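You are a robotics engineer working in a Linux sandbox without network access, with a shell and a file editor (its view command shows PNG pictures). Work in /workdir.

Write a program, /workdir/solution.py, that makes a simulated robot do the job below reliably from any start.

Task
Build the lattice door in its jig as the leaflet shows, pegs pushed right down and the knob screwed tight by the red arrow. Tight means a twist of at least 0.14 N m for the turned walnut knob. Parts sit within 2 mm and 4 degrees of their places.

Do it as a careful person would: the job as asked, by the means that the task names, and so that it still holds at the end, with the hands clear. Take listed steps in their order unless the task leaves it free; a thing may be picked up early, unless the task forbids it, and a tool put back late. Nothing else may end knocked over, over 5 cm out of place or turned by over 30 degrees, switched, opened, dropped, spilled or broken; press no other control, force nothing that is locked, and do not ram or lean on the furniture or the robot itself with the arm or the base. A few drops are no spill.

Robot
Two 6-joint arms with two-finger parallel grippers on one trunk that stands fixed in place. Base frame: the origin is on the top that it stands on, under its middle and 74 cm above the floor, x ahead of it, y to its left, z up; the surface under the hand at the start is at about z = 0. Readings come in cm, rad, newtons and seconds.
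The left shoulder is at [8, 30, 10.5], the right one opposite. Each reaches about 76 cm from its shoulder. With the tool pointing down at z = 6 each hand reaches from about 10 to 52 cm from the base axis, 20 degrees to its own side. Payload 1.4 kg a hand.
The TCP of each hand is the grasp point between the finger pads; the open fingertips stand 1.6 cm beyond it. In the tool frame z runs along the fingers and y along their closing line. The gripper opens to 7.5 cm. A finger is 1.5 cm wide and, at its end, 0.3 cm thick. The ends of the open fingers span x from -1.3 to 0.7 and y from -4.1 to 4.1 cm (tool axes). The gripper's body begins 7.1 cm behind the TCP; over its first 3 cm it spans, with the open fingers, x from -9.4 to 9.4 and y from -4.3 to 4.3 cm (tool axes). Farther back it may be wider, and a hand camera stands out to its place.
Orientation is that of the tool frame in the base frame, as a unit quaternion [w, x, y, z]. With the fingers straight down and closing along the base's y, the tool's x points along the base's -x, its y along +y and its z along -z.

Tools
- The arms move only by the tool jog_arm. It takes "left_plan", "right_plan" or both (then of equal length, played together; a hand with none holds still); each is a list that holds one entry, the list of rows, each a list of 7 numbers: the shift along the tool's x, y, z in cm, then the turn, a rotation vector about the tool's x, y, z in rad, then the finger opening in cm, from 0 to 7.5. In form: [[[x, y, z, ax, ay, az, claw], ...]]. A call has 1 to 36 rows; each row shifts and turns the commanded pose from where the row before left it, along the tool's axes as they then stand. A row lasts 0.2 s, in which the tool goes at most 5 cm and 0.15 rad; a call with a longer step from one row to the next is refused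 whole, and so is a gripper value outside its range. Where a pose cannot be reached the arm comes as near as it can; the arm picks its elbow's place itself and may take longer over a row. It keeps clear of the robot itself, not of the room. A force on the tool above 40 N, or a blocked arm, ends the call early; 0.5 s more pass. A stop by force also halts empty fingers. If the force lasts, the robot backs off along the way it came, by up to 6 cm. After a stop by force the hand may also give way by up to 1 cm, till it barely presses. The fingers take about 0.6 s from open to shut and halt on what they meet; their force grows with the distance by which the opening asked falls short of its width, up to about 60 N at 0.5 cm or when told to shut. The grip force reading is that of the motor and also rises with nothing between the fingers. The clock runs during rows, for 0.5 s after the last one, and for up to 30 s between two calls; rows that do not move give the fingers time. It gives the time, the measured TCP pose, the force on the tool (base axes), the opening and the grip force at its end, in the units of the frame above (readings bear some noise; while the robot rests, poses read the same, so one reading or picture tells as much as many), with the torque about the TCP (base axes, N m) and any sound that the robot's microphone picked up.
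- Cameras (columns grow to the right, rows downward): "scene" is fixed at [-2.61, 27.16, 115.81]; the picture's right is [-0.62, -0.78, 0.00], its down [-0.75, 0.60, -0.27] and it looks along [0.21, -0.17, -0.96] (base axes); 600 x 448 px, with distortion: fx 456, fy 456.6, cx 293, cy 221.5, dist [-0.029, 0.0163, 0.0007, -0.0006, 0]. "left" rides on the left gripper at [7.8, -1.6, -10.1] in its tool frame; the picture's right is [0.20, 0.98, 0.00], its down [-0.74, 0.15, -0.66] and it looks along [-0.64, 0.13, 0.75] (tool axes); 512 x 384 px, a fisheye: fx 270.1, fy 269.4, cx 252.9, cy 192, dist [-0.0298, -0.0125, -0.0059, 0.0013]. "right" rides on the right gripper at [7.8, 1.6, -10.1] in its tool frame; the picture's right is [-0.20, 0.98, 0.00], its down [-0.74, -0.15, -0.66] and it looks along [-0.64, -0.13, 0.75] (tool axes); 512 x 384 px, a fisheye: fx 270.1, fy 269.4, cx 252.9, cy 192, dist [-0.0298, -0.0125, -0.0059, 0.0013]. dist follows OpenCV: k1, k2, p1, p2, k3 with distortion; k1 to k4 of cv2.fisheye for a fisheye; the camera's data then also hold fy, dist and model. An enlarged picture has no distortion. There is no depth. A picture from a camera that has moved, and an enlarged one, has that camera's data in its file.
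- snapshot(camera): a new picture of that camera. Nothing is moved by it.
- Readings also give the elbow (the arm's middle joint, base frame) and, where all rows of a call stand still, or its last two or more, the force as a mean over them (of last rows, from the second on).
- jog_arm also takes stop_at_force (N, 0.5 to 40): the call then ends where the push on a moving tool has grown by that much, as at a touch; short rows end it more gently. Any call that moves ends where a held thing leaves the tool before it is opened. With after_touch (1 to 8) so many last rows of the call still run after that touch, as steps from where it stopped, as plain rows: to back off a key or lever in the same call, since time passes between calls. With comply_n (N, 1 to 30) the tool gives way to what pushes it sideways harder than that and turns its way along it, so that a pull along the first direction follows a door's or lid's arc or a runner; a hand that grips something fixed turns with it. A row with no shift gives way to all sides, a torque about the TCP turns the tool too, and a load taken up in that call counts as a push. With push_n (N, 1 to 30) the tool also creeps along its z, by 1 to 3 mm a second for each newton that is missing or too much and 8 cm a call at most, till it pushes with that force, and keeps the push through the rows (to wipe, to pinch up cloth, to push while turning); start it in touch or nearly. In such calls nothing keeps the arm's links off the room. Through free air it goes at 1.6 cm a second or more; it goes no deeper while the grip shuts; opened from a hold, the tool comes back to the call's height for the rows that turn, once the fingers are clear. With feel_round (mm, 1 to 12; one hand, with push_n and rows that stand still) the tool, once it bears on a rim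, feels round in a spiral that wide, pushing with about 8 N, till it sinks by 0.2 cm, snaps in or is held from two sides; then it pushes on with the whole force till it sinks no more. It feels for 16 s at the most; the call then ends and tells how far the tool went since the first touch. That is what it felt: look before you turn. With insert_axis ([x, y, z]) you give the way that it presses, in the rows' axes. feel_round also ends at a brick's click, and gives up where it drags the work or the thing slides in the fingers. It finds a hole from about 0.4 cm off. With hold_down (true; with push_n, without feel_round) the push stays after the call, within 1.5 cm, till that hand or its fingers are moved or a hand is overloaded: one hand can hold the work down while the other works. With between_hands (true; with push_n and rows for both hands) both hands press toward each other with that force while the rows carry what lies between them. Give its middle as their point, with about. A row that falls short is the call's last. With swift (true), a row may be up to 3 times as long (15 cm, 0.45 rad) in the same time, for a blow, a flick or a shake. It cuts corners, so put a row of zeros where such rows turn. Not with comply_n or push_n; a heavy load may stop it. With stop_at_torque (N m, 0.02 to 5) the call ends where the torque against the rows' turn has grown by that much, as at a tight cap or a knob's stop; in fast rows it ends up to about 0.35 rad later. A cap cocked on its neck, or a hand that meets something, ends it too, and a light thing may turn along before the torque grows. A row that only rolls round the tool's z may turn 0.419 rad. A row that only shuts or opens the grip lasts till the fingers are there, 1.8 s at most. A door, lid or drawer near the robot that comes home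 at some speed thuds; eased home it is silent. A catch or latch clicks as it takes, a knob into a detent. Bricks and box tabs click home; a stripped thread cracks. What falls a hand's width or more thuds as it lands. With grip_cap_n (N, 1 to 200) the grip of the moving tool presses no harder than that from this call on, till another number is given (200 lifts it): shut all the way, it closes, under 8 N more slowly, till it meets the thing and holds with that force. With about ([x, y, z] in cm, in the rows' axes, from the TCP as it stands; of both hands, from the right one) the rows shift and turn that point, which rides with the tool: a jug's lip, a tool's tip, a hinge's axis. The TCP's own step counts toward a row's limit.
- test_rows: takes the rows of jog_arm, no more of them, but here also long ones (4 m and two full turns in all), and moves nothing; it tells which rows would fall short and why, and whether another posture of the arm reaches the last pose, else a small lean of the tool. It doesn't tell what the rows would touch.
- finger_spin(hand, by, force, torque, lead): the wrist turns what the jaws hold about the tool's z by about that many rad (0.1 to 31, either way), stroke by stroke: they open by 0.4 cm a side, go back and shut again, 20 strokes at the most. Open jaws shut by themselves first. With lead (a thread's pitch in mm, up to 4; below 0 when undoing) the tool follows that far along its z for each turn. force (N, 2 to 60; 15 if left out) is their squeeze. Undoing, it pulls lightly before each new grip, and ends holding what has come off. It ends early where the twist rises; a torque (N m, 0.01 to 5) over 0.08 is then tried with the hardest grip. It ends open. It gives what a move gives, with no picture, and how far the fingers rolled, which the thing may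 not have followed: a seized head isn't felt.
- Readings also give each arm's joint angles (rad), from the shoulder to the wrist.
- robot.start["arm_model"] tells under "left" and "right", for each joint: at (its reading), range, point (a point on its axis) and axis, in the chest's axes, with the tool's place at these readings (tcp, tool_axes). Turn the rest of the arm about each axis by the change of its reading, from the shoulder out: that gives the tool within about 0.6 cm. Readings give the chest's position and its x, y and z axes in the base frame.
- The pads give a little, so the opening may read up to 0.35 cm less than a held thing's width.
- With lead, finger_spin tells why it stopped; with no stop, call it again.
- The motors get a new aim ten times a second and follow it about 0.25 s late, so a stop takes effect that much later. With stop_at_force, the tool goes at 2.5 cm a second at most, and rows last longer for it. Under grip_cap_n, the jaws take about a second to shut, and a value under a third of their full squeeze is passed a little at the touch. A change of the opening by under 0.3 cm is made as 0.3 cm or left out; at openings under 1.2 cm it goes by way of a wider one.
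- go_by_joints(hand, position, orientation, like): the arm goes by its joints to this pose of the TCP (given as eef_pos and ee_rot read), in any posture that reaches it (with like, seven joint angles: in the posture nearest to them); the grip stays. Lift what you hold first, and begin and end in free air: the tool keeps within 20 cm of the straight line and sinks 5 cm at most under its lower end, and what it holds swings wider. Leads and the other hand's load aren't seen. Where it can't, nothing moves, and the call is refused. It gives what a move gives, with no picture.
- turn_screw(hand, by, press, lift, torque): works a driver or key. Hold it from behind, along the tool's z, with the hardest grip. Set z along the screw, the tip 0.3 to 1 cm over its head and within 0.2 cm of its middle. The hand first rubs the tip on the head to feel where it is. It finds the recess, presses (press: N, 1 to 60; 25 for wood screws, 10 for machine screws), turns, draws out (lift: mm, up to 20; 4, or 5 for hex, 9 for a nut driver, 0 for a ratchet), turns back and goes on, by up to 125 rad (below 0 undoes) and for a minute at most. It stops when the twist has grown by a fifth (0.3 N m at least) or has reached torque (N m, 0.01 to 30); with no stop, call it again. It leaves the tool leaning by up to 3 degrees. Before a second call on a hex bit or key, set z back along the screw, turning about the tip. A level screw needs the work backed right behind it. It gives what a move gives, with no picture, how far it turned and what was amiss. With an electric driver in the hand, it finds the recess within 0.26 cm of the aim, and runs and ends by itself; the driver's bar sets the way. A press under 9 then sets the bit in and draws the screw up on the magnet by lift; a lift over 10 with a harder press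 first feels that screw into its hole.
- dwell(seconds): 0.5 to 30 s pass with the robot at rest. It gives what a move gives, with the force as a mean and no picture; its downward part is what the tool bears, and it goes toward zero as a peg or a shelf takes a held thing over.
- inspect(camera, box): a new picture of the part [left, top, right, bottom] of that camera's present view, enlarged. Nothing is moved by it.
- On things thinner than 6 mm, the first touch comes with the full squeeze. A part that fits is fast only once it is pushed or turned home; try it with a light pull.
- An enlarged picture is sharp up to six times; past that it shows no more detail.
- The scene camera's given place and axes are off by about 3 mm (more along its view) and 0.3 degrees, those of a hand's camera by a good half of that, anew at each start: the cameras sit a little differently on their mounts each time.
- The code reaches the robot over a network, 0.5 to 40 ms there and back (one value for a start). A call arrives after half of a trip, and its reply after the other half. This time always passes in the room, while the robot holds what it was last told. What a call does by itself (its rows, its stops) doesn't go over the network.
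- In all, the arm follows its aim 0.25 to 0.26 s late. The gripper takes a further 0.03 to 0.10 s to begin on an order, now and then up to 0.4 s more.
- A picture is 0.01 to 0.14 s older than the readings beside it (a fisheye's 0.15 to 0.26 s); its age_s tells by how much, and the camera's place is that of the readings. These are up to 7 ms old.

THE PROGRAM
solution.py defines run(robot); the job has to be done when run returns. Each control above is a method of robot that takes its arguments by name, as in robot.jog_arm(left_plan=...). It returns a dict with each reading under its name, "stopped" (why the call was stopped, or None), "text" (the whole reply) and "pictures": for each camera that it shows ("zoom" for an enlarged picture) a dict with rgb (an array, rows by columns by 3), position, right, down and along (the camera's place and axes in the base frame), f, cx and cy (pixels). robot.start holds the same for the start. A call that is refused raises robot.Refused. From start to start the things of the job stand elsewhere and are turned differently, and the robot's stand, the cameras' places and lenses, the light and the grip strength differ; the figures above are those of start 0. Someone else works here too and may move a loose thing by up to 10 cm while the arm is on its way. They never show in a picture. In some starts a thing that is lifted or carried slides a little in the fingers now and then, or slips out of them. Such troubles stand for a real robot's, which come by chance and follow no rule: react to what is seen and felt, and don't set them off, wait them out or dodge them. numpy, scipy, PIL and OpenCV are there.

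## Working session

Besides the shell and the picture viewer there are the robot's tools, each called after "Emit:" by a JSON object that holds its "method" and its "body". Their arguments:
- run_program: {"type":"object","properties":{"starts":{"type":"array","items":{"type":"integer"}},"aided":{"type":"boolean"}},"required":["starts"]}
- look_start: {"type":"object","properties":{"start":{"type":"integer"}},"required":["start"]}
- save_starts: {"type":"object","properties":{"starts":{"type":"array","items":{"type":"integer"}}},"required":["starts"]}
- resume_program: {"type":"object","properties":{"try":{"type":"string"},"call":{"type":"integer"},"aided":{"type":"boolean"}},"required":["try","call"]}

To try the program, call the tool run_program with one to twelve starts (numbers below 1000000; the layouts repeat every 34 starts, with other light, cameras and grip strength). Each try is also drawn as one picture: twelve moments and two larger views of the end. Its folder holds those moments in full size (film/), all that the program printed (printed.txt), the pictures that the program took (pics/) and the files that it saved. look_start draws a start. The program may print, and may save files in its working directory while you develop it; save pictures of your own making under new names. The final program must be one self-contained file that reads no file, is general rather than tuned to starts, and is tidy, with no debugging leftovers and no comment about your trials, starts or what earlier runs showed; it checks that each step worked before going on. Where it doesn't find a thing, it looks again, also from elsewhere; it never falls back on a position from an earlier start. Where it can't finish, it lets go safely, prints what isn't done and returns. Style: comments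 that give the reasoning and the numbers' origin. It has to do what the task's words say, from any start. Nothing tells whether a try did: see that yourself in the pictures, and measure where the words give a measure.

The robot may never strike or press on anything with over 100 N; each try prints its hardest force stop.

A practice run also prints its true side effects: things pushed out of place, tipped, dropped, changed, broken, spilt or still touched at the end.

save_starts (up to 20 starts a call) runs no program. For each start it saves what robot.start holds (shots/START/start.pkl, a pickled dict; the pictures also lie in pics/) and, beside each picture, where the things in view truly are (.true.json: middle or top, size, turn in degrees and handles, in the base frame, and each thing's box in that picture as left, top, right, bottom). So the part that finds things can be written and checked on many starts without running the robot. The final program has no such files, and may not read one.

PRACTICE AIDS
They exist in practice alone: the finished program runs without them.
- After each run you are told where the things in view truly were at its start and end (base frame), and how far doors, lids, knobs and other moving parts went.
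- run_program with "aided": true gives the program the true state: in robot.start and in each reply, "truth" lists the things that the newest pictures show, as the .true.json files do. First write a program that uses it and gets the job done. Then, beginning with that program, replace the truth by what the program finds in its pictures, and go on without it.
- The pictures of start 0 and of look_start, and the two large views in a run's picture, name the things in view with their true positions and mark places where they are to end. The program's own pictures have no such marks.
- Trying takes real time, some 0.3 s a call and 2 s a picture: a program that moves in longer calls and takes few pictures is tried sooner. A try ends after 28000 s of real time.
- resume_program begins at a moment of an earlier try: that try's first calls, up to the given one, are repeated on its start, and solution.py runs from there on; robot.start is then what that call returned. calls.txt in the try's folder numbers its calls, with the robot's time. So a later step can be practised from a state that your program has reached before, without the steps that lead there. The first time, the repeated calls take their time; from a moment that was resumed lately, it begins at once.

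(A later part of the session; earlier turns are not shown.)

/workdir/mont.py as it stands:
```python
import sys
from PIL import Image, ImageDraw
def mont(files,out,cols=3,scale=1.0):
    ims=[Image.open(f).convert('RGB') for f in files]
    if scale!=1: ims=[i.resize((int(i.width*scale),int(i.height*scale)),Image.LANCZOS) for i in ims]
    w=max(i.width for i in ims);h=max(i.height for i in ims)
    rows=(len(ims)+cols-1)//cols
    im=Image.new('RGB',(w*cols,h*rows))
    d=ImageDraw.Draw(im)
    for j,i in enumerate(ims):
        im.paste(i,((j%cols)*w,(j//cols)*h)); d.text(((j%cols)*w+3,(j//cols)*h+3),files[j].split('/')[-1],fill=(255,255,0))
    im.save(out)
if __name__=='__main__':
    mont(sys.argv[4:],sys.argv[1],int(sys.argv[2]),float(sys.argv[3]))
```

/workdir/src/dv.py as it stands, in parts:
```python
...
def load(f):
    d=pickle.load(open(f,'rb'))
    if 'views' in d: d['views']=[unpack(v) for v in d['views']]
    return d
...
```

```bash
cd /workdir; cat runs/036_start1/log.txt | cut -c1-200
```

```text
   0 [[-1.    -0.009 -0.     0.   ]
 [-0.009  1.     0.     0.   ]
 [ 0.     0.    -1.     1.665]
 [ 0.     0.     0.     1.   ]]
   2 open F [0.1, -0.3, -0.3] T [0.05, 0.02, 0.01] q6 -0.4397 lag -0.228 w 5.02 f 0.1 []
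   2 shut 200 F [-0.1, 0.6, 0.4] T [0.1, 0.02, 0.02] q6 -0.4402 lag -0.223 w 2.62 f 57.4 []
   3   0.45 F [-0.7, -0.4, 0.5] T [0.05, 0.06, 0.18] q6 -0.4199 lag 0.010 w 2.62 f 57.0 []
   4   0.40 F [-0.7, 1.4, 0.4] T [-0.06, 0.01, 0.25] q6 -0.3794 lag 0.037 w 2.62 f 57.4 []
   5   0.35 F [-0.1, -0.5, 0.1] T [0.05, 0.02, 0.22] q6 -0.3367 lag 0.042 w 2.62 f 56.8 []
   6   0.30 F [0.4, -0.4, -0.7] T [0.02, 0.02, 0.25] q6 -0.3022 lag 0.130 w 2.62 f 56.5 []
   7   0.25 F [-0.7, 0.6, 0.4] T [-0.05, 0.05, 0.24] q6 -0.2646 lag 0.184 w 2.62 f 57.4 []
   7   0.20 F [-0.3, 0.4, 0.7] T [0.02, 0.01, 0.42] q6 -0.2384 lag 0.353 w 2.62 f 56.8 []
   8   0.15 F [-0.2, -1.4, -0.3] T [0.05, 0.04, 0.41] q6 -0.1928 lag 0.327 w 2.62 f 57.1 []
  10   0.10 F [0.5, 0.0, -0.6] T [-0.02, 0.01, 0.34] q6 -0.1461 lag 0.290 w 2.62 f 56.8 []
  11   0.05 F [0.0, -0.2, -1.0] T [-0.04, 0.02, 0.27] q6 -0.0888 lag 0.147 w 2.62 f 57.1 []
  12   0.00 F [1.4, -0.7, -0.2] T [-0.05, 0.0, 0.22] q6 -0.0393 lag 0.082 w 2.62 f 57.0 []
  12   -0.05 F [0.6, -0.8, -0.1] T [-0.02, -0.03, 0.3] q6 -0.0085 lag 0.204 w 2.62 f 56.4 []
  13   -0.10 F [0.1, 0.0, -0.2] T [-0.03, 0.04, 0.42] q6 0.0218 lag 0.331 w 2.62 f 57.5 []
  14   -0.15 F [0.3, -0.9, -0.3] T [-0.03, -0.02, 0.56] q6 0.0547 lag 0.432 w 2.62 f 57.3 []
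  15   -0.20 F [0.1, -1.5, 0.3] T [-0.04, 0.0, 0.51] q6 0.0971 lag 0.439 w 2.62 f 56.8 []
  16   -0.25 F [1.2, -1.5, -0.1] T [-0.02, 0.03, 0.4] q6 0.1490 lag 0.352 w 2.62 f 56.8 []
  17   -0.30 F [0.9, -0.4, 1.2] T [-0.02, 0.01, 0.36] q6 0.2016 lag 0.257 w 2.62 f 56.7 []
  18   -0.35 F [0.8, -0.8, 0.0] T [-0.02, 0.01, 0.25] q6 0.2548 lag 0.158 w 2.62 f 56.5 []
  19   -0.40 F [1.6, -1.0, 0.5] T [0.03, 0.01, 0.22] q6 0.3003 lag 0.136 w 2.62 f 56.8 []
  20   -0.45 F [0.9, -0.5, 0.8] T [0.09, 0.02, 0.34] q6 0.3320 lag 0.254 w 2.62 f 56.8 []
  21   -0.50 F [1.0, -0.8, 1.7] T [0.02, 0.04, 0.45] q6 0.3637 lag 0.372 w 2.62 f 57.9 []
  22   -0.55 F [-0.4, -0.3, -0.6] T [-0.05, 0.04, 0.59] q6 0.3920 lag 0.526 w 2.62 f 57.0 []
  23   -0.60 F [0.6, -1.0, -0.5] T [-0.02, 0.06, 0.52] q6 0.4441 lag 0.442 w 2.62 f 56.8 []
  24   -0.65 F [0.3, -2.2, -0.2] T [-0.05, 0.02, 0.44] q6 0.4970 lag 0.353 w 2.62 f 57.1 []
  25   -0.70 F [1.6, -1.0, 0.2] T [-0.08, 0.0, 0.29] q6 0.5427 lag 0.336 w 2.62 f 56.7 []
  27   -0.75 F [0.5, -0.4, 1.2] T [-0.02, 0.06, 0.18] q6 0.6083 lag 0.123 w 2.62 f 57.3 []
  28   -0.80 F [1.4, -1.1, -0.3] T [0.01, 0.06, 0.23] q6 0.6491 lag 0.160 w 2.62 f 56.5 []
  29   -0.85 F [1.2, -1.0, -0.1] T [-0.05, 0.02, 0.35] q6 0.6800 lag 0.296 w 2.62 f 57.3 []
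  30   -0.90 F [-0.4, -0.2, 0.6] T [-0.05, 0.05, 0.44] q6 0.7092 lag 0.453 w 2.62 f 56.7 []
  32   -0.95 F [0.5, 0.2, 0.0] T [-0.06, 0.05, 0.55] q6 0.7404 lag 0.590 w 2.62 f 56.9 []
  33   -1.00 F [0.7, -0.6, -0.1] T [-0.06, 0.01, 0.51] q6 0.7979 lag 0.468 w 2.62 f 56.8 []
  35   -1.05 F [0.7, -1.0, 0.7] T [0.0, 0.03, 0.36] q6 0.8530 lag 0.372 w 2.62 f 56.8 []
  36   -1.10 F [-0.3, 0.1, 2.2] T [-0.06, 0.05, 0.3] q6 0.9006 lag 0.353 w 2.62 f 56.6 []
  38   -1.15 F [1.6, -1.8, 0.5] T [-0.01, 0.07, 0.21] q6 0.9591 lag 0.228 w 2.62 f 56.9 []
  39   -1.20 F [0.3, -2.3, 0.9] T [0.0, 0.05, 0.24] q6 1.0007 lag 0.275 w 2.62 f 56.7 []
  41   -1.25 F [0.3, -0.9, 0.8] T [0.01, 0.08, 0.39] q6 1.0367 lag 0.381 w 2.62 f 57.1 []
  43   -1.30 F [0.9, -1.6, 0.4] T [0.03, 0.07, 0.52] q6 1.0699 lag 0.518 w 2.62 f 56.8 []
  44   -1.35 F [0.2, -1.4, -0.6] T [-0.05, 0.03, 0.6] q6 1.1093 lag 0.596 w 2.62 f 57.1 []
  46   -1.40 F [-0.3, -0.7, 1.1] T [-0.02, 0.07, 0.52] q6 1.1593 lag 0.571 w 2.62 f 57.2 []
  47   -1.45 F [0.0, -1.2, 1.2] T [-0.02, 0.06, 0.38] q6 1.2193 lag 0.450 w 2.62 f 57.1 []
  49   -1.50 F [1.0, -2.1, 0.3] T [0.01, 0.02, 0.3] q6 1.2792 lag 0.332 w 2.62 f 57.1 []
  51   -1.55 F [0.1, -0.9, 0.4] T [0.0, 0.08, 0.2] q6 1.3414 lag 0.196 w 2.62 f 56.9 []
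  52   -1.60 F [-0.5, -0.9, 0.4] T [0.0, 0.02, 0.22] q6 1.3848 lag 0.252 w 2.62 f 57.3 []
  53   -1.65 F [-0.1, -0.7, 2.0] T [0.04, 0.07, 0.36] q6 1.4116 lag 0.477 w 2.62 f 57.3 []
  55   -1.70 F [0.6, -0.8, 0.7] T [0.03, 0.06, 0.51] q6 1.4487 lag 0.603 w 2.62 f 57.1 []
  56   -1.75 F [0.7, -1.9, 0.4] T [0.02, 0.06, 0.56] q6 1.4877 lag 0.715 w 2.62 f 57.0 []
```

```bash
cd /workdir; grep -n "CHECKPOINT\|CARRY\|TROUBLE" runs/034_start3/log.txt | cut -c1-170; n=$(grep -n "CHECKPOINT.*plain" runs/034_start3/log.txt | cut -d: -f1); sed -n "$((n-1)),$((n+62))p" runs/034_start3/log.txt | cut -c1-170
```

```text
50: 180 CHECKPOINT 230 studded stile
51: 190 CARRY studded stile left cost 1.0 +z [32.836 33.416  0.8  ] None  spare 2.0  
79: 225 CHECKPOINT 381 plain stile
80: 226 CARRY plain stile left cost 0.1 +z [24.136 60.058  0.8  ] None  spare 2.0  
276: 371 TROUBLE the plain stile does not go in
280: 380 CARRY plain stile left cost 0.4 +z [40.685 33.115  0.8  ] None  spare 2.0  
475: 519 TROUBLE the plain stile does not go in
479: 526 CARRY plain stile left cost 0.9 +z [40.711 33.119  0.8  ] None  spare 2.0  
689: 647 TROUBLE the plain stile does not go in
693: 655 CARRY plain stile left cost 0.3 +z [40.582 33.091  0.8  ] None  spare 2.0  
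888: 775 TROUBLE the plain stile does not go in
893: 783 CARRY plain stile left cost 1.6 +z [40.578 33.085  0.8  ] None  spare 2.0  
980: 847 TROUBLE the left hand cannot reach its goal
983: 855 CARRY plain stile left cost 0.2 +z [40.672 33.064  0.8  ] None  spare 2.0  
1183: 988 TROUBLE the plain stile does not go in
1187: 996 CARRY plain stile left cost 0.4 +z [40.678 33.133  0.8  ] None  spare 2.0  
1383:1121 TROUBLE the plain stile does not go in
1387:1129 CARRY plain stile left cost 0.3 +z [40.796 33.087  0.8  ] None  spare 2.0  
1604:1241 TROUBLE the plain stile does not go in
1608:1249 CARRY plain stile left cost 0.8 +z [40.574 33.122  0.8  ] None  spare 2.0  
1814:1365 TROUBLE the plain stile does not go in
 225   refit studded stile 0.47 520 [-0.024 -0.515  0.072] [0.056 0.02 ]
 225 CHECKPOINT 381 plain stile
 226 CARRY plain stile left cost 0.1 +z [24.136 60.058  0.8  ] None  spare 2.0  
 228   sight 0.40 364 [-1.087  1.429  0.037  0.509  0.158 -0.037] arm [ 0.131 -0.102 -0.157]
 229   sight 0.56 248 [-0.117  0.003  0.023 -0.01   0.081 -0.014] arm [ 0.162  0.034 -0.041]
 230   grasp miss [ 0.013 -0.042 -0.046 -0.129 -0.199  0.114] sag [-0.234  0.111 -0.15 ] 0.0
 231   width 2.51 2.6 59.9
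 233   hold 0.56 152 [ 0.288  0.008 -0.058  0.106 -0.024 -0.039] sd [0.033 0.01  0.047 0.471 0.303 0.057]
 237   watched True
 237   attempt 0 [ 1 -1  1] [0. 0. 0. 0. 0. 0.]
 239   align 0.68 489 [ 0.026 -0.057  0.097] [0.008 0.012 0.024 0.097 0.05  0.024]
 240   side 0.66 353 [ 0.006  0.036 -0.03 ] eye [-0.058  0.874  0.482]
 240   hold 0.33 336 [-0.713 -0.    -0.054  0.147  0.117 -0.019] sd [0.025 0.012 0.01  0.178 0.124 0.189]
 240   hold 0.35 498 [-0.037 -0.012  0.01   0.29   0.056  0.036] sd [0.018 0.006 0.006 0.25  0.055 0.049]
 243   align 0.68 430 [0.021 0.042 0.018] [0.008 0.011 0.022 0.09  0.053 0.024]
 243   hold 0.45 165 [ 0.03   0.004  0.022 -0.015  0.033  0.012] sd [0.023 0.007 0.023 0.379 0.15  0.051]
 243    above [-3.  -1.1  9.2] far [-1.9 16.9] roll 0.1
 244          [-4.5 -2.  -2.7] far [-2.8  6.9] roll 0.2
 245          [ 2.2 -1.8 -2.6] far [-1.4  5.5] roll 0.4
 246          [ 2.  -3.  -1.1] far [-2.2  3.2] roll 0.6
 247          [2.1 3.9 1.2] far [3.1 2.8] roll -0.6
 248          [ 0.2  0.6 -0.8] far [0.6 2.3] roll 0.1
 249   align 0.73 298 [ 0.05  -0.034  0.075] [0.008 0.012 0.029 0.122 0.062 0.025]
 250   side 0.66 367 [-0.004 -0.002 -0.011] eye [-0.07   0.84   0.538]
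 250   hold 0.35 312 [-0.112  0.    -0.005  0.034  0.786 -0.039] sd [0.02  0.012 0.01  0.173 0.116 0.168]
 250   hold 0.39 480 [-0.02   0.001 -0.001  0.072  0.098  0.171] sd [0.015 0.004 0.006 0.222 0.05  0.041]
 250    seen  [-0.3  0.7 -1.6] far [0.9 5.8] roll -0.1
 252          [-5.1 -1.2 -1.5] far [-2.2  5.1] roll 0.7
 253   align 0.71 312 [-0.031 -0.121  0.022] [0.007 0.01  0.023 0.093 0.061 0.027]
 254   side 0.61 317 [-0.004  0.003 -0.002] eye [-0.061  0.842  0.537]
 254   hold 0.31 293 [-0.363 -0.    -0.007 -0.027  0.187 -0.024] sd [0.023 0.012 0.011 0.173 0.126 0.185]
 254   hold 0.37 466 [ 0.006 -0.003  0.005 -0.231  0.006 -0.001] sd [0.018 0.004 0.007 0.233 0.055 0.04 ]
 254    seen  [-4.1 -1.4 -1.2] far [-2.5  5.8] roll 0.6
 256          [-1.1  0.6  2.1] far [0.5 5.2] roll 0.0
 258   align 0.73 299 [0.047 0.135 0.005] [0.007 0.011 0.025 0.104 0.062 0.027]
 259   side 0.69 351 [-0.    -0.    -0.004] eye [-0.07   0.843  0.533]
 259   hold 0.32 332 [ 0.003 -0.     0.002  0.09   0.174  0.034] sd [0.023 0.012 0.01  0.175 0.131 0.186]
 259   hold 0.37 504 [-0.022  0.001 -0.     0.21   0.061  0.089] sd [0.015 0.004 0.006 0.229 0.051 0.042]
 259    seen  [-0.8  1.2  2.2] far [1.  5.8] roll -0.3
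 260          [-1.9 -2.3 14.4] far [-3.1 16.1] roll 0.6
 260   attempt 1 [-1 -1  1] [ 0.02  -0.104  0.055 -0.582 -0.058 -0.164]
 262   align 0.70 430 [-0.077 -0.012 -0.058] [0.007 0.013 0.023 0.1   0.051 0.025]
 263   side 0.71 303 [-0.002  0.003 -0.002] eye [-0.064  0.864  0.499]
 263   hold 0.31 331 [ 0.02  -0.     0.018  0.005  0.005  0.009] sd [0.026 0.012 0.009 0.176 0.123 0.19 ]
 263   hold 0.36 499 [-0.003  0.005 -0.003  0.127 -0.008 -0.041] sd [0.019 0.005 0.006 0.239 0.052 0.043]
 265   align 0.71 440 [0.035 0.009 0.032] [0.008 0.011 0.022 0.087 0.051 0.026]
 265   hold 0.42 165 [-0.024  0.002  0.01  -0.047  0.049 -0.024] sd [0.034 0.008 0.026 0.426 0.152 0.054]
 266    above [-3.1 -1.7  9.5] far [-1.7 18.1] roll -0.0
 267          [-0.7  0.9  4.9] far [ 0.3 12. ] roll -0.8
 267          [ 7.9 -1.1  5.8] far [0.5 8.8] roll -0.7
 268          [10.5 -1.6  5.4] far [-0.3 -1.9] roll -0.4
 269          [9.3 2.5 5.5] far [ 6.5 -1.4] roll -1.3
 270          [8.1 0.1 4.5] far [ 1.5 -2.2] roll -0.4
 271   align 0.72 287 [ 0.002 -0.195  0.041] [0.007 0.01  0.024 0.1   0.069 0.027]
 272   side 0.67 370 [-0.003  0.007 -0.005] eye [-0.05   0.836  0.546]
 272   hold 0.31 308 [ 0.002 -0.    -0.023 -0.001  0.201  0.005] sd [0.021 0.012 0.01  0.175 0.13  0.183]
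 272   hold 0.36 479 [ 0.006 -0.003  0.002 -0.092 -0.03  -0.025] sd [0.016 0.004 0.006 0.231 0.056 0.042]
 272    seen  [11.   0.5  6.1] far [ 1.7 -1.9] roll -0.4
 274          [-4.8 -9.5  0.7] far [-9.7  4.4] roll 1.9
 275   align 0.71 352 [-0.007  0.202  0.077] [0.007 0.015 0.025 0.116 0.054 0.027]
 277   side 0.52 298 [-0.003  0.004 -0.   ] eye [-0.077  0.851  0.52 ]
 277   hold 0.28 324 [ 0.078 -0.001 -0.004  0.106  1.951 -0.015] sd [0.027 0.012 0.01  0.177 0.121 0.181]
 277   hold 0.34 494 [ 0.015 -0.001 -0.     0.205 -0.066 -0.135] sd [0.018 0.004 0.007 0.237 0.052 0.043]
 277    seen  [-4.9 -8.2  5.6] far [-10.7   2. ] roll 1.8
```

```bash
cd /workdir; ls runs/034_start3/ | grep '^d0' | sed -n 15,45p | tr '\n' ' '; grep -n "^ *[0-9]* id" runs/034_start3/log.txt | cut -c1-220 | head -30; python3 - <<'EOF'
import json,glob
for f in glob.glob('/workdir/shots/3/*scene*.true.json')+glob.glob('/workdir/shots/3/pics/*scene*.true.json'):
    d=json.load(open(f))
    for t in (d if isinstance(d,list) else d.get('things',d)):
        if 'stile' in str(t): print(t)
EOF
```

```text
d0015_id.jpg d0016_id.jpg d0017_id.jpg d0018_id.jpg d0019_sight.jpg d0020_sight.jpg d0021_hold.jpg d0022_hold.jpg d0023_hold.jpg d0024_hold.jpg d0025_hold.jpg d0026_hold.jpg d0027_hold.jpg d0028_hold.jpg d0029_hold.jpg d0030_hold.jpg d0031_hold.jpg d0032_hold.jpg d0033_review.jpg d0034_sight.jpg d0035_sight.jpg d0036_hold.jpg d0037_hold.jpg d0038_hold.jpg d0039_hold.jpg d0040_hold.jpg d0041_hold.jpg d0042_hold.jpg d0043_hold.jpg d0044_hold.jpg d0045_hold.jpg 18:  65 id [ 27.286 -30.439   1.5  ] [('peg', '-x', 351, (163, 191, 0.1, np.float64(0.1))), ('peg', '-x', 346, (184, 165, 0.1, np.float64(0.1)))]
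19:  70 id [ 31.743 -29.168   1.5  ] [('peg', '+z', 183, (82, 109, 0.3, np.float64(0.2))), ('peg', '+z', 181, (78, 109, 0.2, np.float64(0.1))), ('peg', '+z', 133, (100, 39, 0.2, np.float64(0.1)))]
20:  74 id [ 37.139 -31.731   2.52 ] [('peg', '+z', 94, (49, 49, 0.2, np.float64(0.2))), ('peg', '+z', 94, (56, 40, 0.2, np.float64(0.2))), ('peg', '+z', 83, (32, 52, 0.2, np.float64(0.1)))]
21:  78 id [ 44.315 -35.829   0.6  ] [('short', '+y', 1797, (1056, 743, 0.1, np.float64(0.5))), ('short', '+y', 1789, (740, 1054, 0.1, np.float64(0.5))), ('short', '-y', 1600, (940, 661, 0.0, np.float64(0.5))), ('short',
23:  82 id [ 32.905 -40.541   0.6  ] [('peg', '+z', 272, (180, 95, 0.2, np.float64(0.2))), ('peg', '+z', 267, (174, 97, 0.1, np.float64(0.1))), ('peg', '+z', 246, (114, 144, 0.3, np.float64(0.2))), ('peg', '+z', 157, (71
24:  88 id [ 32.016 -16.334   1.5  ] [('short', '+z', 746, (512, 296, 0.3, np.float64(0.3))), ('short', '-z', 667, (504, 228, 0.4, np.float64(0.3))), ('short', '+z', 619, (332, 316, 0.3, np.float64(0.2))), ('short', '-z'
26:  93 id [ 32.186 -10.257   1.5  ] [('long ', '+z', 843, (565, 321, 0.3, np.float64(0.2))), ('long ', '+z', 840, (563, 320, 0.3, np.float64(0.2))), ('long ', '-z', 779, (526, 291, 0.3, np.float64(0.2))), ('long ', '+z'
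28:  97 id [32.089 -7.843  1.5  ] [('brace', '+z', 631, (256, 389, 0.2, np.float64(0.2))), ('brace', '+z', 610, (371, 260, 0.2, np.float64(0.2)))]
29: 100 id [41.32  -2.969  1.8  ] []
30: 108 id [ 58.536 -16.318   0.6  ] [('short', '+z', 1882, (1027, 862, 0.1, np.float64(0.5))), ('short', '+z', 1867, (863, 1022, 0.1, np.float64(0.5))), ('short', '-z', 1725, (938, 798, 0.1, np.float64(0.5))), ('short',
32: 112 id [ 54.716 -22.662   0.6  ] [('brace', '+z', 797, (539, 289, 0.2, np.float64(0.5))), ('brace', '+z', 658, (215, 538, 0.4, np.float64(0.2)))]
33: 116 id [ 21.066 -17.181   1.5  ] []
34: 120 id [ 11.448 -15.15    0.6  ] [('brace', '+z', 1023, (499, 596, 0.3, np.float64(0.1))), ('brace', '+z', 1014, (589, 499, 0.3, np.float64(0.1))), ('brace', '-z', 481, (533, 160, 0.7, np.float64(0.8)))]
35: 126 id [ 4.209 -9.122  0.6  ] [('knob', '+z', 786, (380, 422, 0.2, np.float64(0.2))), ('knob', '+z', 775, (419, 369, 0.2, np.float64(0.2))), ('knob', '+z', 775, (416, 373, 0.2, np.float64(0.2))), ('knob', '+z', 774, 
36: 130 id [18.18 -3.48  0.6 ] [('long ', '+z', 2092, (1127, 996, 0.1, np.float64(0.1))), ('long ', '+z', 2078, (994, 1114, 0.1, np.float64(0.1))), ('long ', '-z', 1919, (1011, 936, 0.1, np.float64(0.1))), ('long ', '-z'
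38: 135 id [11.791 10.913  0.6  ] [('brace', '+z', 955, (535, 468, 0.3, np.float64(0.0))), ('brace', '+z', 951, (472, 535, 0.3, np.float64(0.0)))]
39: 140 id [32.871 33.395  0.6  ] [('studd', '+z', 2367, (1334, 1163, 0.3, np.float64(0.3))), ('studd', '+z', 2355, (1163, 1323, 0.3, np.float64(0.3))), ('plain', '+z', 2345, (1320, 1153, 0.3, np.float64(0.3))), ('plain'
41: 151 id [21.056 41.285  0.6  ] [('rail', '+z', 2192, (1306, 1093, 0.4, np.float64(0.1))), ('rail', '+z', 2188, (1093, 1303, 0.4, np.float64(0.1))), ('rail', '+z', 2177, (1290, 1092, 0.4, np.float64(0.1))), ('rail', '+
43: 164 id [27.181 48.733  0.6  ] [('rail', '+z', 2081, (1224, 1073, 0.4, np.float64(0.1))), ('rail', '+z', 2079, (1076, 1218, 0.4, np.float64(0.1))), ('rail', '+z', 2077, (1079, 1218, 0.4, np.float64(0.1))), ('rail', '+
45: 172 id [24.101 59.862  0.6  ] [('plain', '+z', 2293, (1317, 1100, 0.3, np.float64(0.4))), ('studd', '+z', 2285, (1316, 1094, 0.3, np.float64(0.4))), ('plain', '+z', 2265, (1077, 1313, 0.3, np.float64(0.4))), ('studd'
47: 176 id [35.773 63.527  0.6  ] []
48: 180 id [47.129 21.797  1.2  ] []
{'name': 'studded cherry stile', 'centre': [32.0, 32.6, 1.2], 'size': [24.7, 2.6, 2.4], 'yaw': 173.0, 'tilt': 0, 'foot_top_z': [0.0, 2.4], 'box': [187, 166, 274, 197]}
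{'name': 'plain cherry stile', 'centre': [22.5, 58.7, 0.8], 'size': [24.7, 2.6, 1.6], 'yaw': 15.0, 'tilt': 0, 'foot_top_z': [0.0, 1.6], 'box': [126, 125, 198, 166]}
```

```bash
cd /workdir/runs/034_start3; python3 ../../mont.py ../../tmp/m.png 3 0.9 d0034_sight.jpg d0035_sight.jpg d0036_hold.jpg d0037_hold.jpg d0038_hold.jpg d0039_hold.jpg
```

```text
(no output)
```

View /workdir/tmp/m.png

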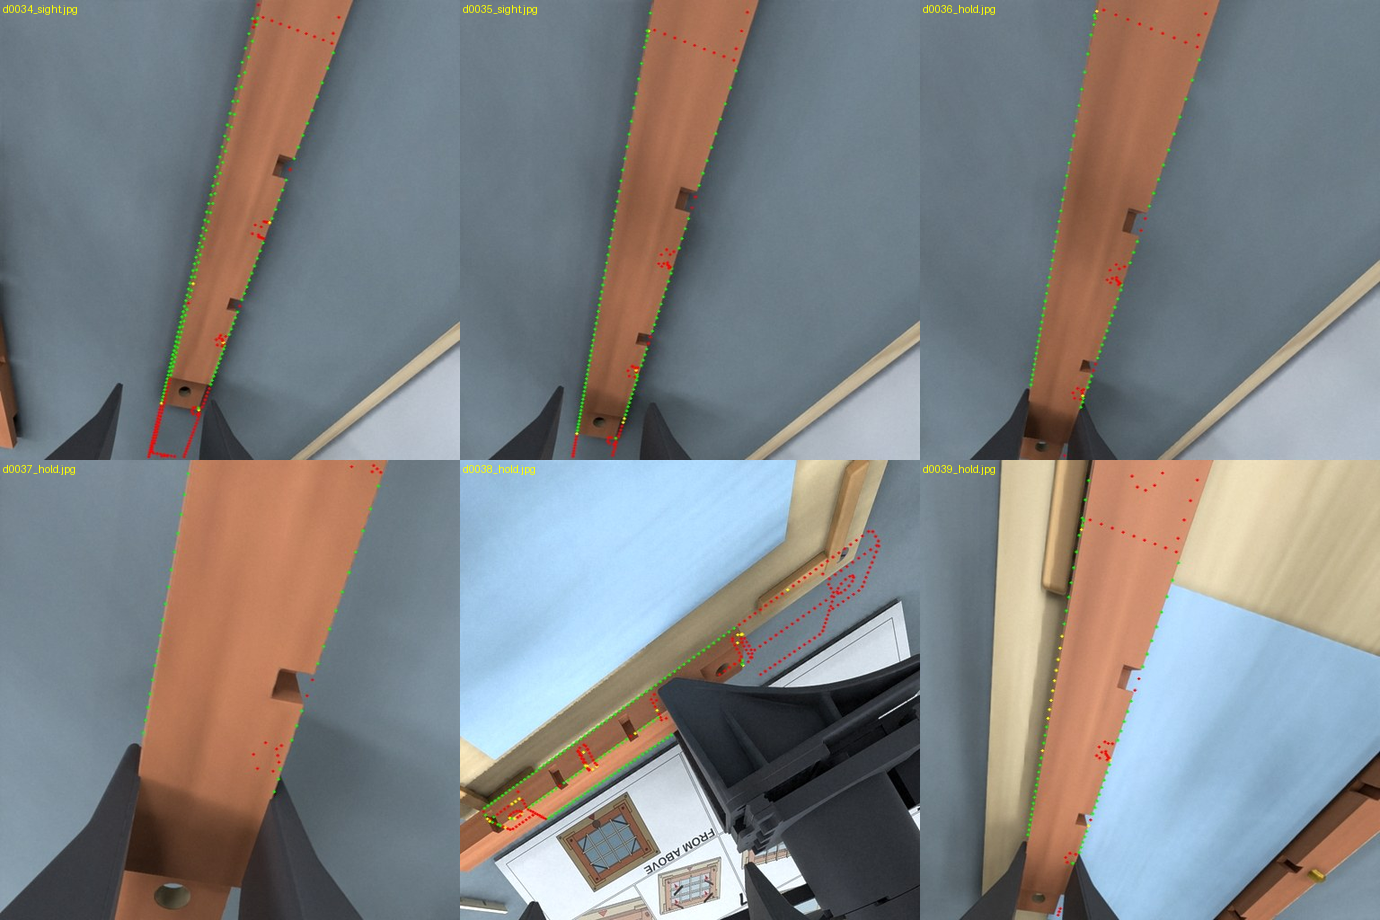

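```bash
cd /workdir; grep -n "CHECKPOINT\|CARRY\|TROUBLE" runs/034_start8/log.txt | cut -c1-170; n=$(grep -n "CHECKPOINT.*rail" runs/034_start8/log.txt | cut -d: -f1); sed -n "$((n-4)),$((n+75))p" runs/034_start8/log.txt | cut -c1-150
```

```text
47: 163 CHECKPOINT 209 studded stile
48: 176 CARRY studded stile left cost 0.1 +z [23.258 31.816  0.8  ] None  spare 2.0  
76: 208 CHECKPOINT 387 plain stile
77: 209 CARRY plain stile left cost 0.1 +z [34.296 38.647  0.8  ] None  spare 2.0  
106: 241 CHECKPOINT 450 rail
107: 248 CARRY rail left cost 1.7 +z [25.236 44.259  0.8  ] [34.577 43.409  0.8  ]  spare 2.0  
115: 260 CARRY rail left cost 0.1 +z [34.643 43.487  0.8  ] None  spare 2.0  
308: 422 TROUBLE the rail does not go in
311: 430 CARRY rail left cost 0.3 +z [33.084 45.774  0.8  ] None  spare 2.0  
504: 572 TROUBLE the rail does not go in
507: 579 CARRY rail left cost 0.9 +z [33.04  45.863  0.8  ] None  spare 2.0  
700: 715 TROUBLE the rail does not go in
703: 722 CARRY rail left cost 0.1 +z [26.161 60.092  0.8  ] None  spare 2.0  
763: 769 CARRY rail left cost 0.2 +z [33.085 45.791  0.8  ] None  spare 2.0  
956: 909 TROUBLE the rail does not go in
960: 957 CARRY rail left cost 0.4 +z [12.246 -2.53   0.8  ] None  spare 2.0  
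1153:1099 TROUBLE the rail does not go in
1156:1126 CARRY rail left cost 0.6 +z [12.132 -2.517  0.8  ] None  spare 2.0  
1349:1265 TROUBLE the rail does not go in
1352:1279 CARRY rail left cost 0.8 +z [12.265 -2.566  0.8  ] None  spare 2.0  
1546:1429 TROUBLE the rail does not go in
1547:1430 TROUBLE the left hand cannot reach its goal
1548:1431 TROUBLE the left hand cannot reach its goal
1549:1432 TROUBLE the left hand cannot reach its goal
1550:1433 TROUBLE the left hand cannot reach its goal
1551:1434 TROUBLE the left hand cannot reach its goal
 234          [-0.5 -1.1 -0.1] far [-1.6  0.1] roll 0.2
 241   refit studded stile 0.54 487 [-0.72  -0.166 -0.078] [0.051 0.022]
 241   review 0.58 673 1 [[0.7, 0.1, -1.1], [0.1, 0.1, -0.3]]
 241   refit plain stile 0.65 483 [-0.01  -0.053  0.014] [0.05  0.018]
 241 CHECKPOINT 450 rail
 248 CARRY rail left cost 1.7 +z [25.236 44.259  0.8  ] [34.577 43.409  0.8  ]  spare 2.0  
 250   sight 0.53 257 [ 0.303 -0.312  0.027 -0.802 -0.466  0.759] arm [ 0.024 -0.02  -0.024]
 251   sight 0.51 256 [-0.019 -0.016 -0.015 -0.037 -0.371  0.122] arm [-0.02  -0.02   0.015]
 252   grasp miss [-0.055  0.003  0.031 -0.211 -0.041 -0.032] sag [-0.131  0.099  0.024] 0.0
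 252   width 2.53 2.6 50.2
 254   hold 0.50 178 [-0.073  0.028 -0.024  0.117 -0.101  0.148] sd [0.014 0.008 0.036 0.343 0.325 0.081]
 257   hold 0.42 177 [ 0.068  0.09   0.073 -2.63  -0.977  0.348] sd [0.012 0.01  0.046 0.417 0.424 0.094]
 259   set down [ 0.078 -0.066 -0.055 -0.326 -0.259  0.043]
 260 CARRY rail left cost 0.1 +z [34.643 43.487  0.8  ] None  spare 2.0  
 262   sight 0.43 239 [-0.382  0.098 -0.062  0.146 -0.529  0.132] arm [0.009 0.021 0.198]
 263   sight 0.37 237 [-0.116  0.013 -0.064  0.107 -0.032  0.003] arm [0.009 0.125 0.135]
 264   grasp miss [ 0.079  0.047  0.014 -0.266 -0.06   0.113] sag [ 0.044  0.111 -0.051] 0.0
 264   width 2.51 2.6 50.1
 266   hold 0.23 165 [ 0.144  0.019 -0.013  0.1   -0.072  0.161] sd [0.025 0.012 0.05  0.52  0.727 0.19 ]
 270   watched True
 270   attempt 0 [1 1 1] [0. 0. 0. 0. 0. 0.]
 272   align 0.59 560 [ 0.017  0.05  -0.094] [0.008 0.008 0.015 0.063 0.079 0.026]
 273   side 0.53 1307 [0.108 0.025 0.159] eye [-0.438 -0.747  0.499]
 273   hold 0.30 205 [ 0.233  0.001 -0.194  0.047  0.127 -0.02 ] sd [0.008 0.012 0.011 0.183 0.148 0.179]
 273   hold 0.25 377 [ 0.006 -0.001  0.001 -0.249 -0.049  0.211] sd [0.007 0.007 0.009 0.263 0.107 0.115]
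 275   align 0.55 528 [-0.033 -0.04  -0.01 ] [0.006 0.008 0.017 0.066 0.054 0.028]
 276   hold 0.24 168 [-0.018 -0.014  0.005 -0.167 -0.061  0.297] sd [0.018 0.007 0.021 0.401 0.16  0.085]
 276    above [-3.6 -0.6  9.5] far [-0.4 21.6] roll 0.1
 277          [-2.1 -2.3  6.9] far [-2.3 16.2] roll -0.5
 278          [10.2 -4.4  7.8] far [-4.7 10.6] roll -0.9
 279          [10.3 -3.8  7.7] far [-5.   1.2] roll -1.2
 280          [10.9  2.1  8.5] far [ 4.6 -1. ] roll 0.2
 281          [ 9.4 -1.   8.3] far [-0.7 -1.2] roll -0.4
 283   align 0.56 377 [0.089 0.12  0.059] [0.005 0.007 0.015 0.073 0.085 0.03 ]
 284   side 0.53 1139 [-0.005  0.012 -0.011] eye [-0.425 -0.719  0.55 ]
 284   hold 0.29 187 [-0.428  0.001 -0.034  0.07  -0.406 -0.02 ] sd [0.022 0.012 0.013 0.189 0.183 0.198]
 284   hold 0.26 362 [ 0.043  0.003 -0.001 -0.129  0.117 -0.403] sd [0.012 0.006 0.011 0.281 0.095 0.064]
 284    seen  [14.1  1.  10.8] far [-0.  -0.3] roll -0.2
 286          [-0.8 -2.1  8. ] far [-0.9  6.7] roll -0.3
 288   align 0.61 361 [-0.155 -0.099  0.071] [0.006 0.009 0.021 0.103 0.115 0.03 ]
 289   side 0.53 1021 [ 0.002  0.007 -0.002] eye [-0.413 -0.743  0.527]
 289   hold 0.34 191 [-0.082 -0.     0.117 -0.022 -0.427  0.005] sd [0.01  0.012 0.012 0.19  0.166 0.186]
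 289   hold 0.29 356 [-0.007  0.018  0.015  0.471 -0.025  0.154] sd [0.009 0.007 0.011 0.285 0.105 0.086]
 289    seen  [-1.3 -3.7  8.2] far [-0.9  6.4] roll -1.1
 291          [13.6 -2.2 10.5] far [-2.9 -0.5] roll -0.7
 293   align 0.55 371 [ 0.285  0.161 -0.124] [0.006 0.007 0.015 0.075 0.094 0.032]
 294   side 0.53 1106 [-0.005  0.001  0.008] eye [-0.447 -0.702  0.555]
 294   hold 0.26 202 [ 0.24   0.    -0.082 -0.006  0.15   0.023] sd [0.017 0.012 0.012 0.186 0.172 0.186]
 294   hold 0.25 361 [ 0.136 -0.027 -0.019 -0.064 -0.047  0.118] sd [0.013 0.006 0.011 0.269 0.106 0.08 ]
 294    seen  [12.6 -0.3 10.9] far [-1.9 -1. ] roll -0.1
 295          [-0.9  1.  19.5] far [ 0.6 20.5] roll -0.1
 295   attempt 1 [-1  1  1] [ 0.049 -0.007  0.101 -0.32  -0.06   0.058]
 297   align 0.52 518 [-0.094 -0.021 -0.016] [0.008 0.009 0.019 0.078 0.092 0.029]
 299   side 0.53 1161 [ 0.001 -0.004  0.002] eye [-0.434 -0.752  0.497]
 299   hold 0.29 203 [ 0.101 -0.     0.022 -0.017 -0.03  -0.012] sd [0.008 0.012 0.011 0.187 0.153 0.181]
 299   hold 0.26 372 [ 0.002  0.007  0.003 -0.131  0.005 -0.027] sd [0.007 0.006 0.01  0.257 0.104 0.106]
 301   align 0.53 481 [-0.024 -0.014  0.08 ] [0.008 0.009 0.018 0.075 0.088 0.032]
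 301   hold 0.25 168 [ 0.064 -0.014  0.011  0.397 -0.064  0.372] sd [0.02  0.008 0.023 0.433 0.162 0.076]
 302    above [-1.6 -0.8 11.9] far [-2.3 22.3] roll -0.0
 303          [-6.3 -2.6 -2. ] far [-1.7 13.7] roll -0.2
 304          [ 6.6 -1.2  1.2] far [-1.2  9.7] roll 0.3
 305          [ 6.3 -2.   8.2] far [-1.9  8.6] roll 0.1
 306          [5.1 6.6 8. ] far [2.  8.9] roll 1.1
 307          [ 2.2 -0.9  6.6] far [-1.7  8.5] roll -0.3
 310   align 0.45 406 [-0.153  0.029  0.063] [0.007 0.009 0.022 0.094 0.113 0.034]
 311   side 0.53 1038 [-0.004  0.005 -0.002] eye [-0.404 -0.741  0.536]
 311   hold 0.32 189 [-0.19  -0.     0.075 -0.082  0.105 -0.044] sd [0.01  0.012 0.013 0.192 0.175 0.186]
 311   hold 0.28 361 [-0.006  0.011  0.004  0.093 -0.003 -0.043] sd [0.008 0.007 0.012 0.294 0.104 0.073]
 311    seen  [ 1.3 -0.2  6.3] far [-1.4  8.9] roll -0.3
 313          [-10.3  -3.1   1.3] far [-1.4  9.8] roll -0.3
 315   align 0.50 386 [ 0.257  0.076 -0.069] [0.006 0.008 0.017 0.08  0.097 0.034]
 316   side 0.52 1132 [-0.002  0.006 -0.005] eye [-0.448 -0.706  0.548]
 316   hold 0.26 209 [-0.278  0.    -0.084 -0.059  0.151 -0.012] sd [0.016 0.012 0.013 0.188 0.174 0.191]
 316   hold 0.24 377 [ 0.002 -0.019 -0.017 -0.166  0.005 -0.036] sd [0.011 0.006 0.011 0.264 0.102 0.092]
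 316    seen  [-15.6  -3.    1.8] far [-0.3 10.7] roll -0.0
 318          [ 2.4 -2.6  7.6] far [-4.2  8.2] roll -0.1
 320   align 0.51 366 [-0.234 -0.117  0.005] [0.006 0.009 0.025 0.103 0.092 0.033]
 321   side 0.53 986 [-0.002  0.008  0.002] eye [-0.405 -0.739  0.538]
 321   hold 0.32 189 [-0.313  0.     0.006 -0.044 -0.038 -0.067] sd [0.01  0.012 0.013 0.192 0.183 0.189]
 321   hold 0.28 355 [ 0.     0.015  0.007 -0.072  0.048 -0.236] sd [0.009 0.007 0.011 0.287 0.118 0.113]
```

```bash
cd /workdir/runs/034_start8; ls | grep '^d0' | sed -n 45,85p | tr '\n' ' '; grep -n "rail" log.txt | head -8 | cut -c1-200
```

```text
d0045_hold.jpg d0046_hold.jpg d0047_hold.jpg d0048_review.jpg d0049_sight.jpg d0050_sight.jpg d0051_hold.jpg d0052_hold.jpg d0053_hold.jpg d0054_hold.jpg d0055_sight.jpg d0056_sight.jpg d0057_hold.jpg d0058_hold.jpg d0059_hold.jpg d0060_hold.jpg d0061_hold.jpg d0062_hold.jpg d0063_hold.jpg d0064_hold.jpg d0065_hold.jpg d0066_hold.jpg d0067_hold.jpg d0068_hold.jpg d0069_hold.jpg d0070_hold.jpg d0071_hold.jpg d0072_hold.jpg d0073_hold.jpg d0074_hold.jpg d0075_hold.jpg d0076_hold.jpg d0077_hold.jpg d0078_hold.jpg d0079_hold.jpg d0080_hold.jpg d0081_hold.jpg d0082_hold.jpg d0083_hold.jpg d0084_hold.jpg d0085_hold.jpg 40: 143 id [25.242 44.4    0.6  ] [('rail', '+z', 1967, (1044, 976, 0.2, np.float64(0.1))), ('rail', '+z', 1964, (1044, 974, 0.2, np.float64(0.1))), ('rail', '+z', 1964, (1042, 975, 0.2, np.float64(0.
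41: 143    round rail [1360  534  535 1217]
44: 163 id [26.264 60.188  0.6  ] [('rail', '+z', 1863, (1043, 834, 0.1, np.float64(0.2))), ('rail', '+z', 1863, (1043, 835, 0.1, np.float64(0.2))), ('rail', '+z', 1861, (837, 1038, 0.1, np.float64(0.
45: 163    round rail [1155  382  369 1029]
106: 241 CHECKPOINT 450 rail
107: 248 CARRY rail left cost 1.7 +z [25.236 44.259  0.8  ] [34.577 43.409  0.8  ]  spare 2.0  
115: 260 CARRY rail left cost 0.1 +z [34.643 43.487  0.8  ] None  spare 2.0  
308: 422 TROUBLE the rail does not go in
```

```bash
cd /workdir/runs/034_start8; python3 ../../mont.py ../../tmp/m.png 4 0.75 d0049_sight.jpg d0051_hold.jpg d0053_hold.jpg d0055_sight.jpg d0056_sight.jpg d0057_hold.jpg d0059_hold.jpg d0060_hold.jpg
```

```text
(no output)
```

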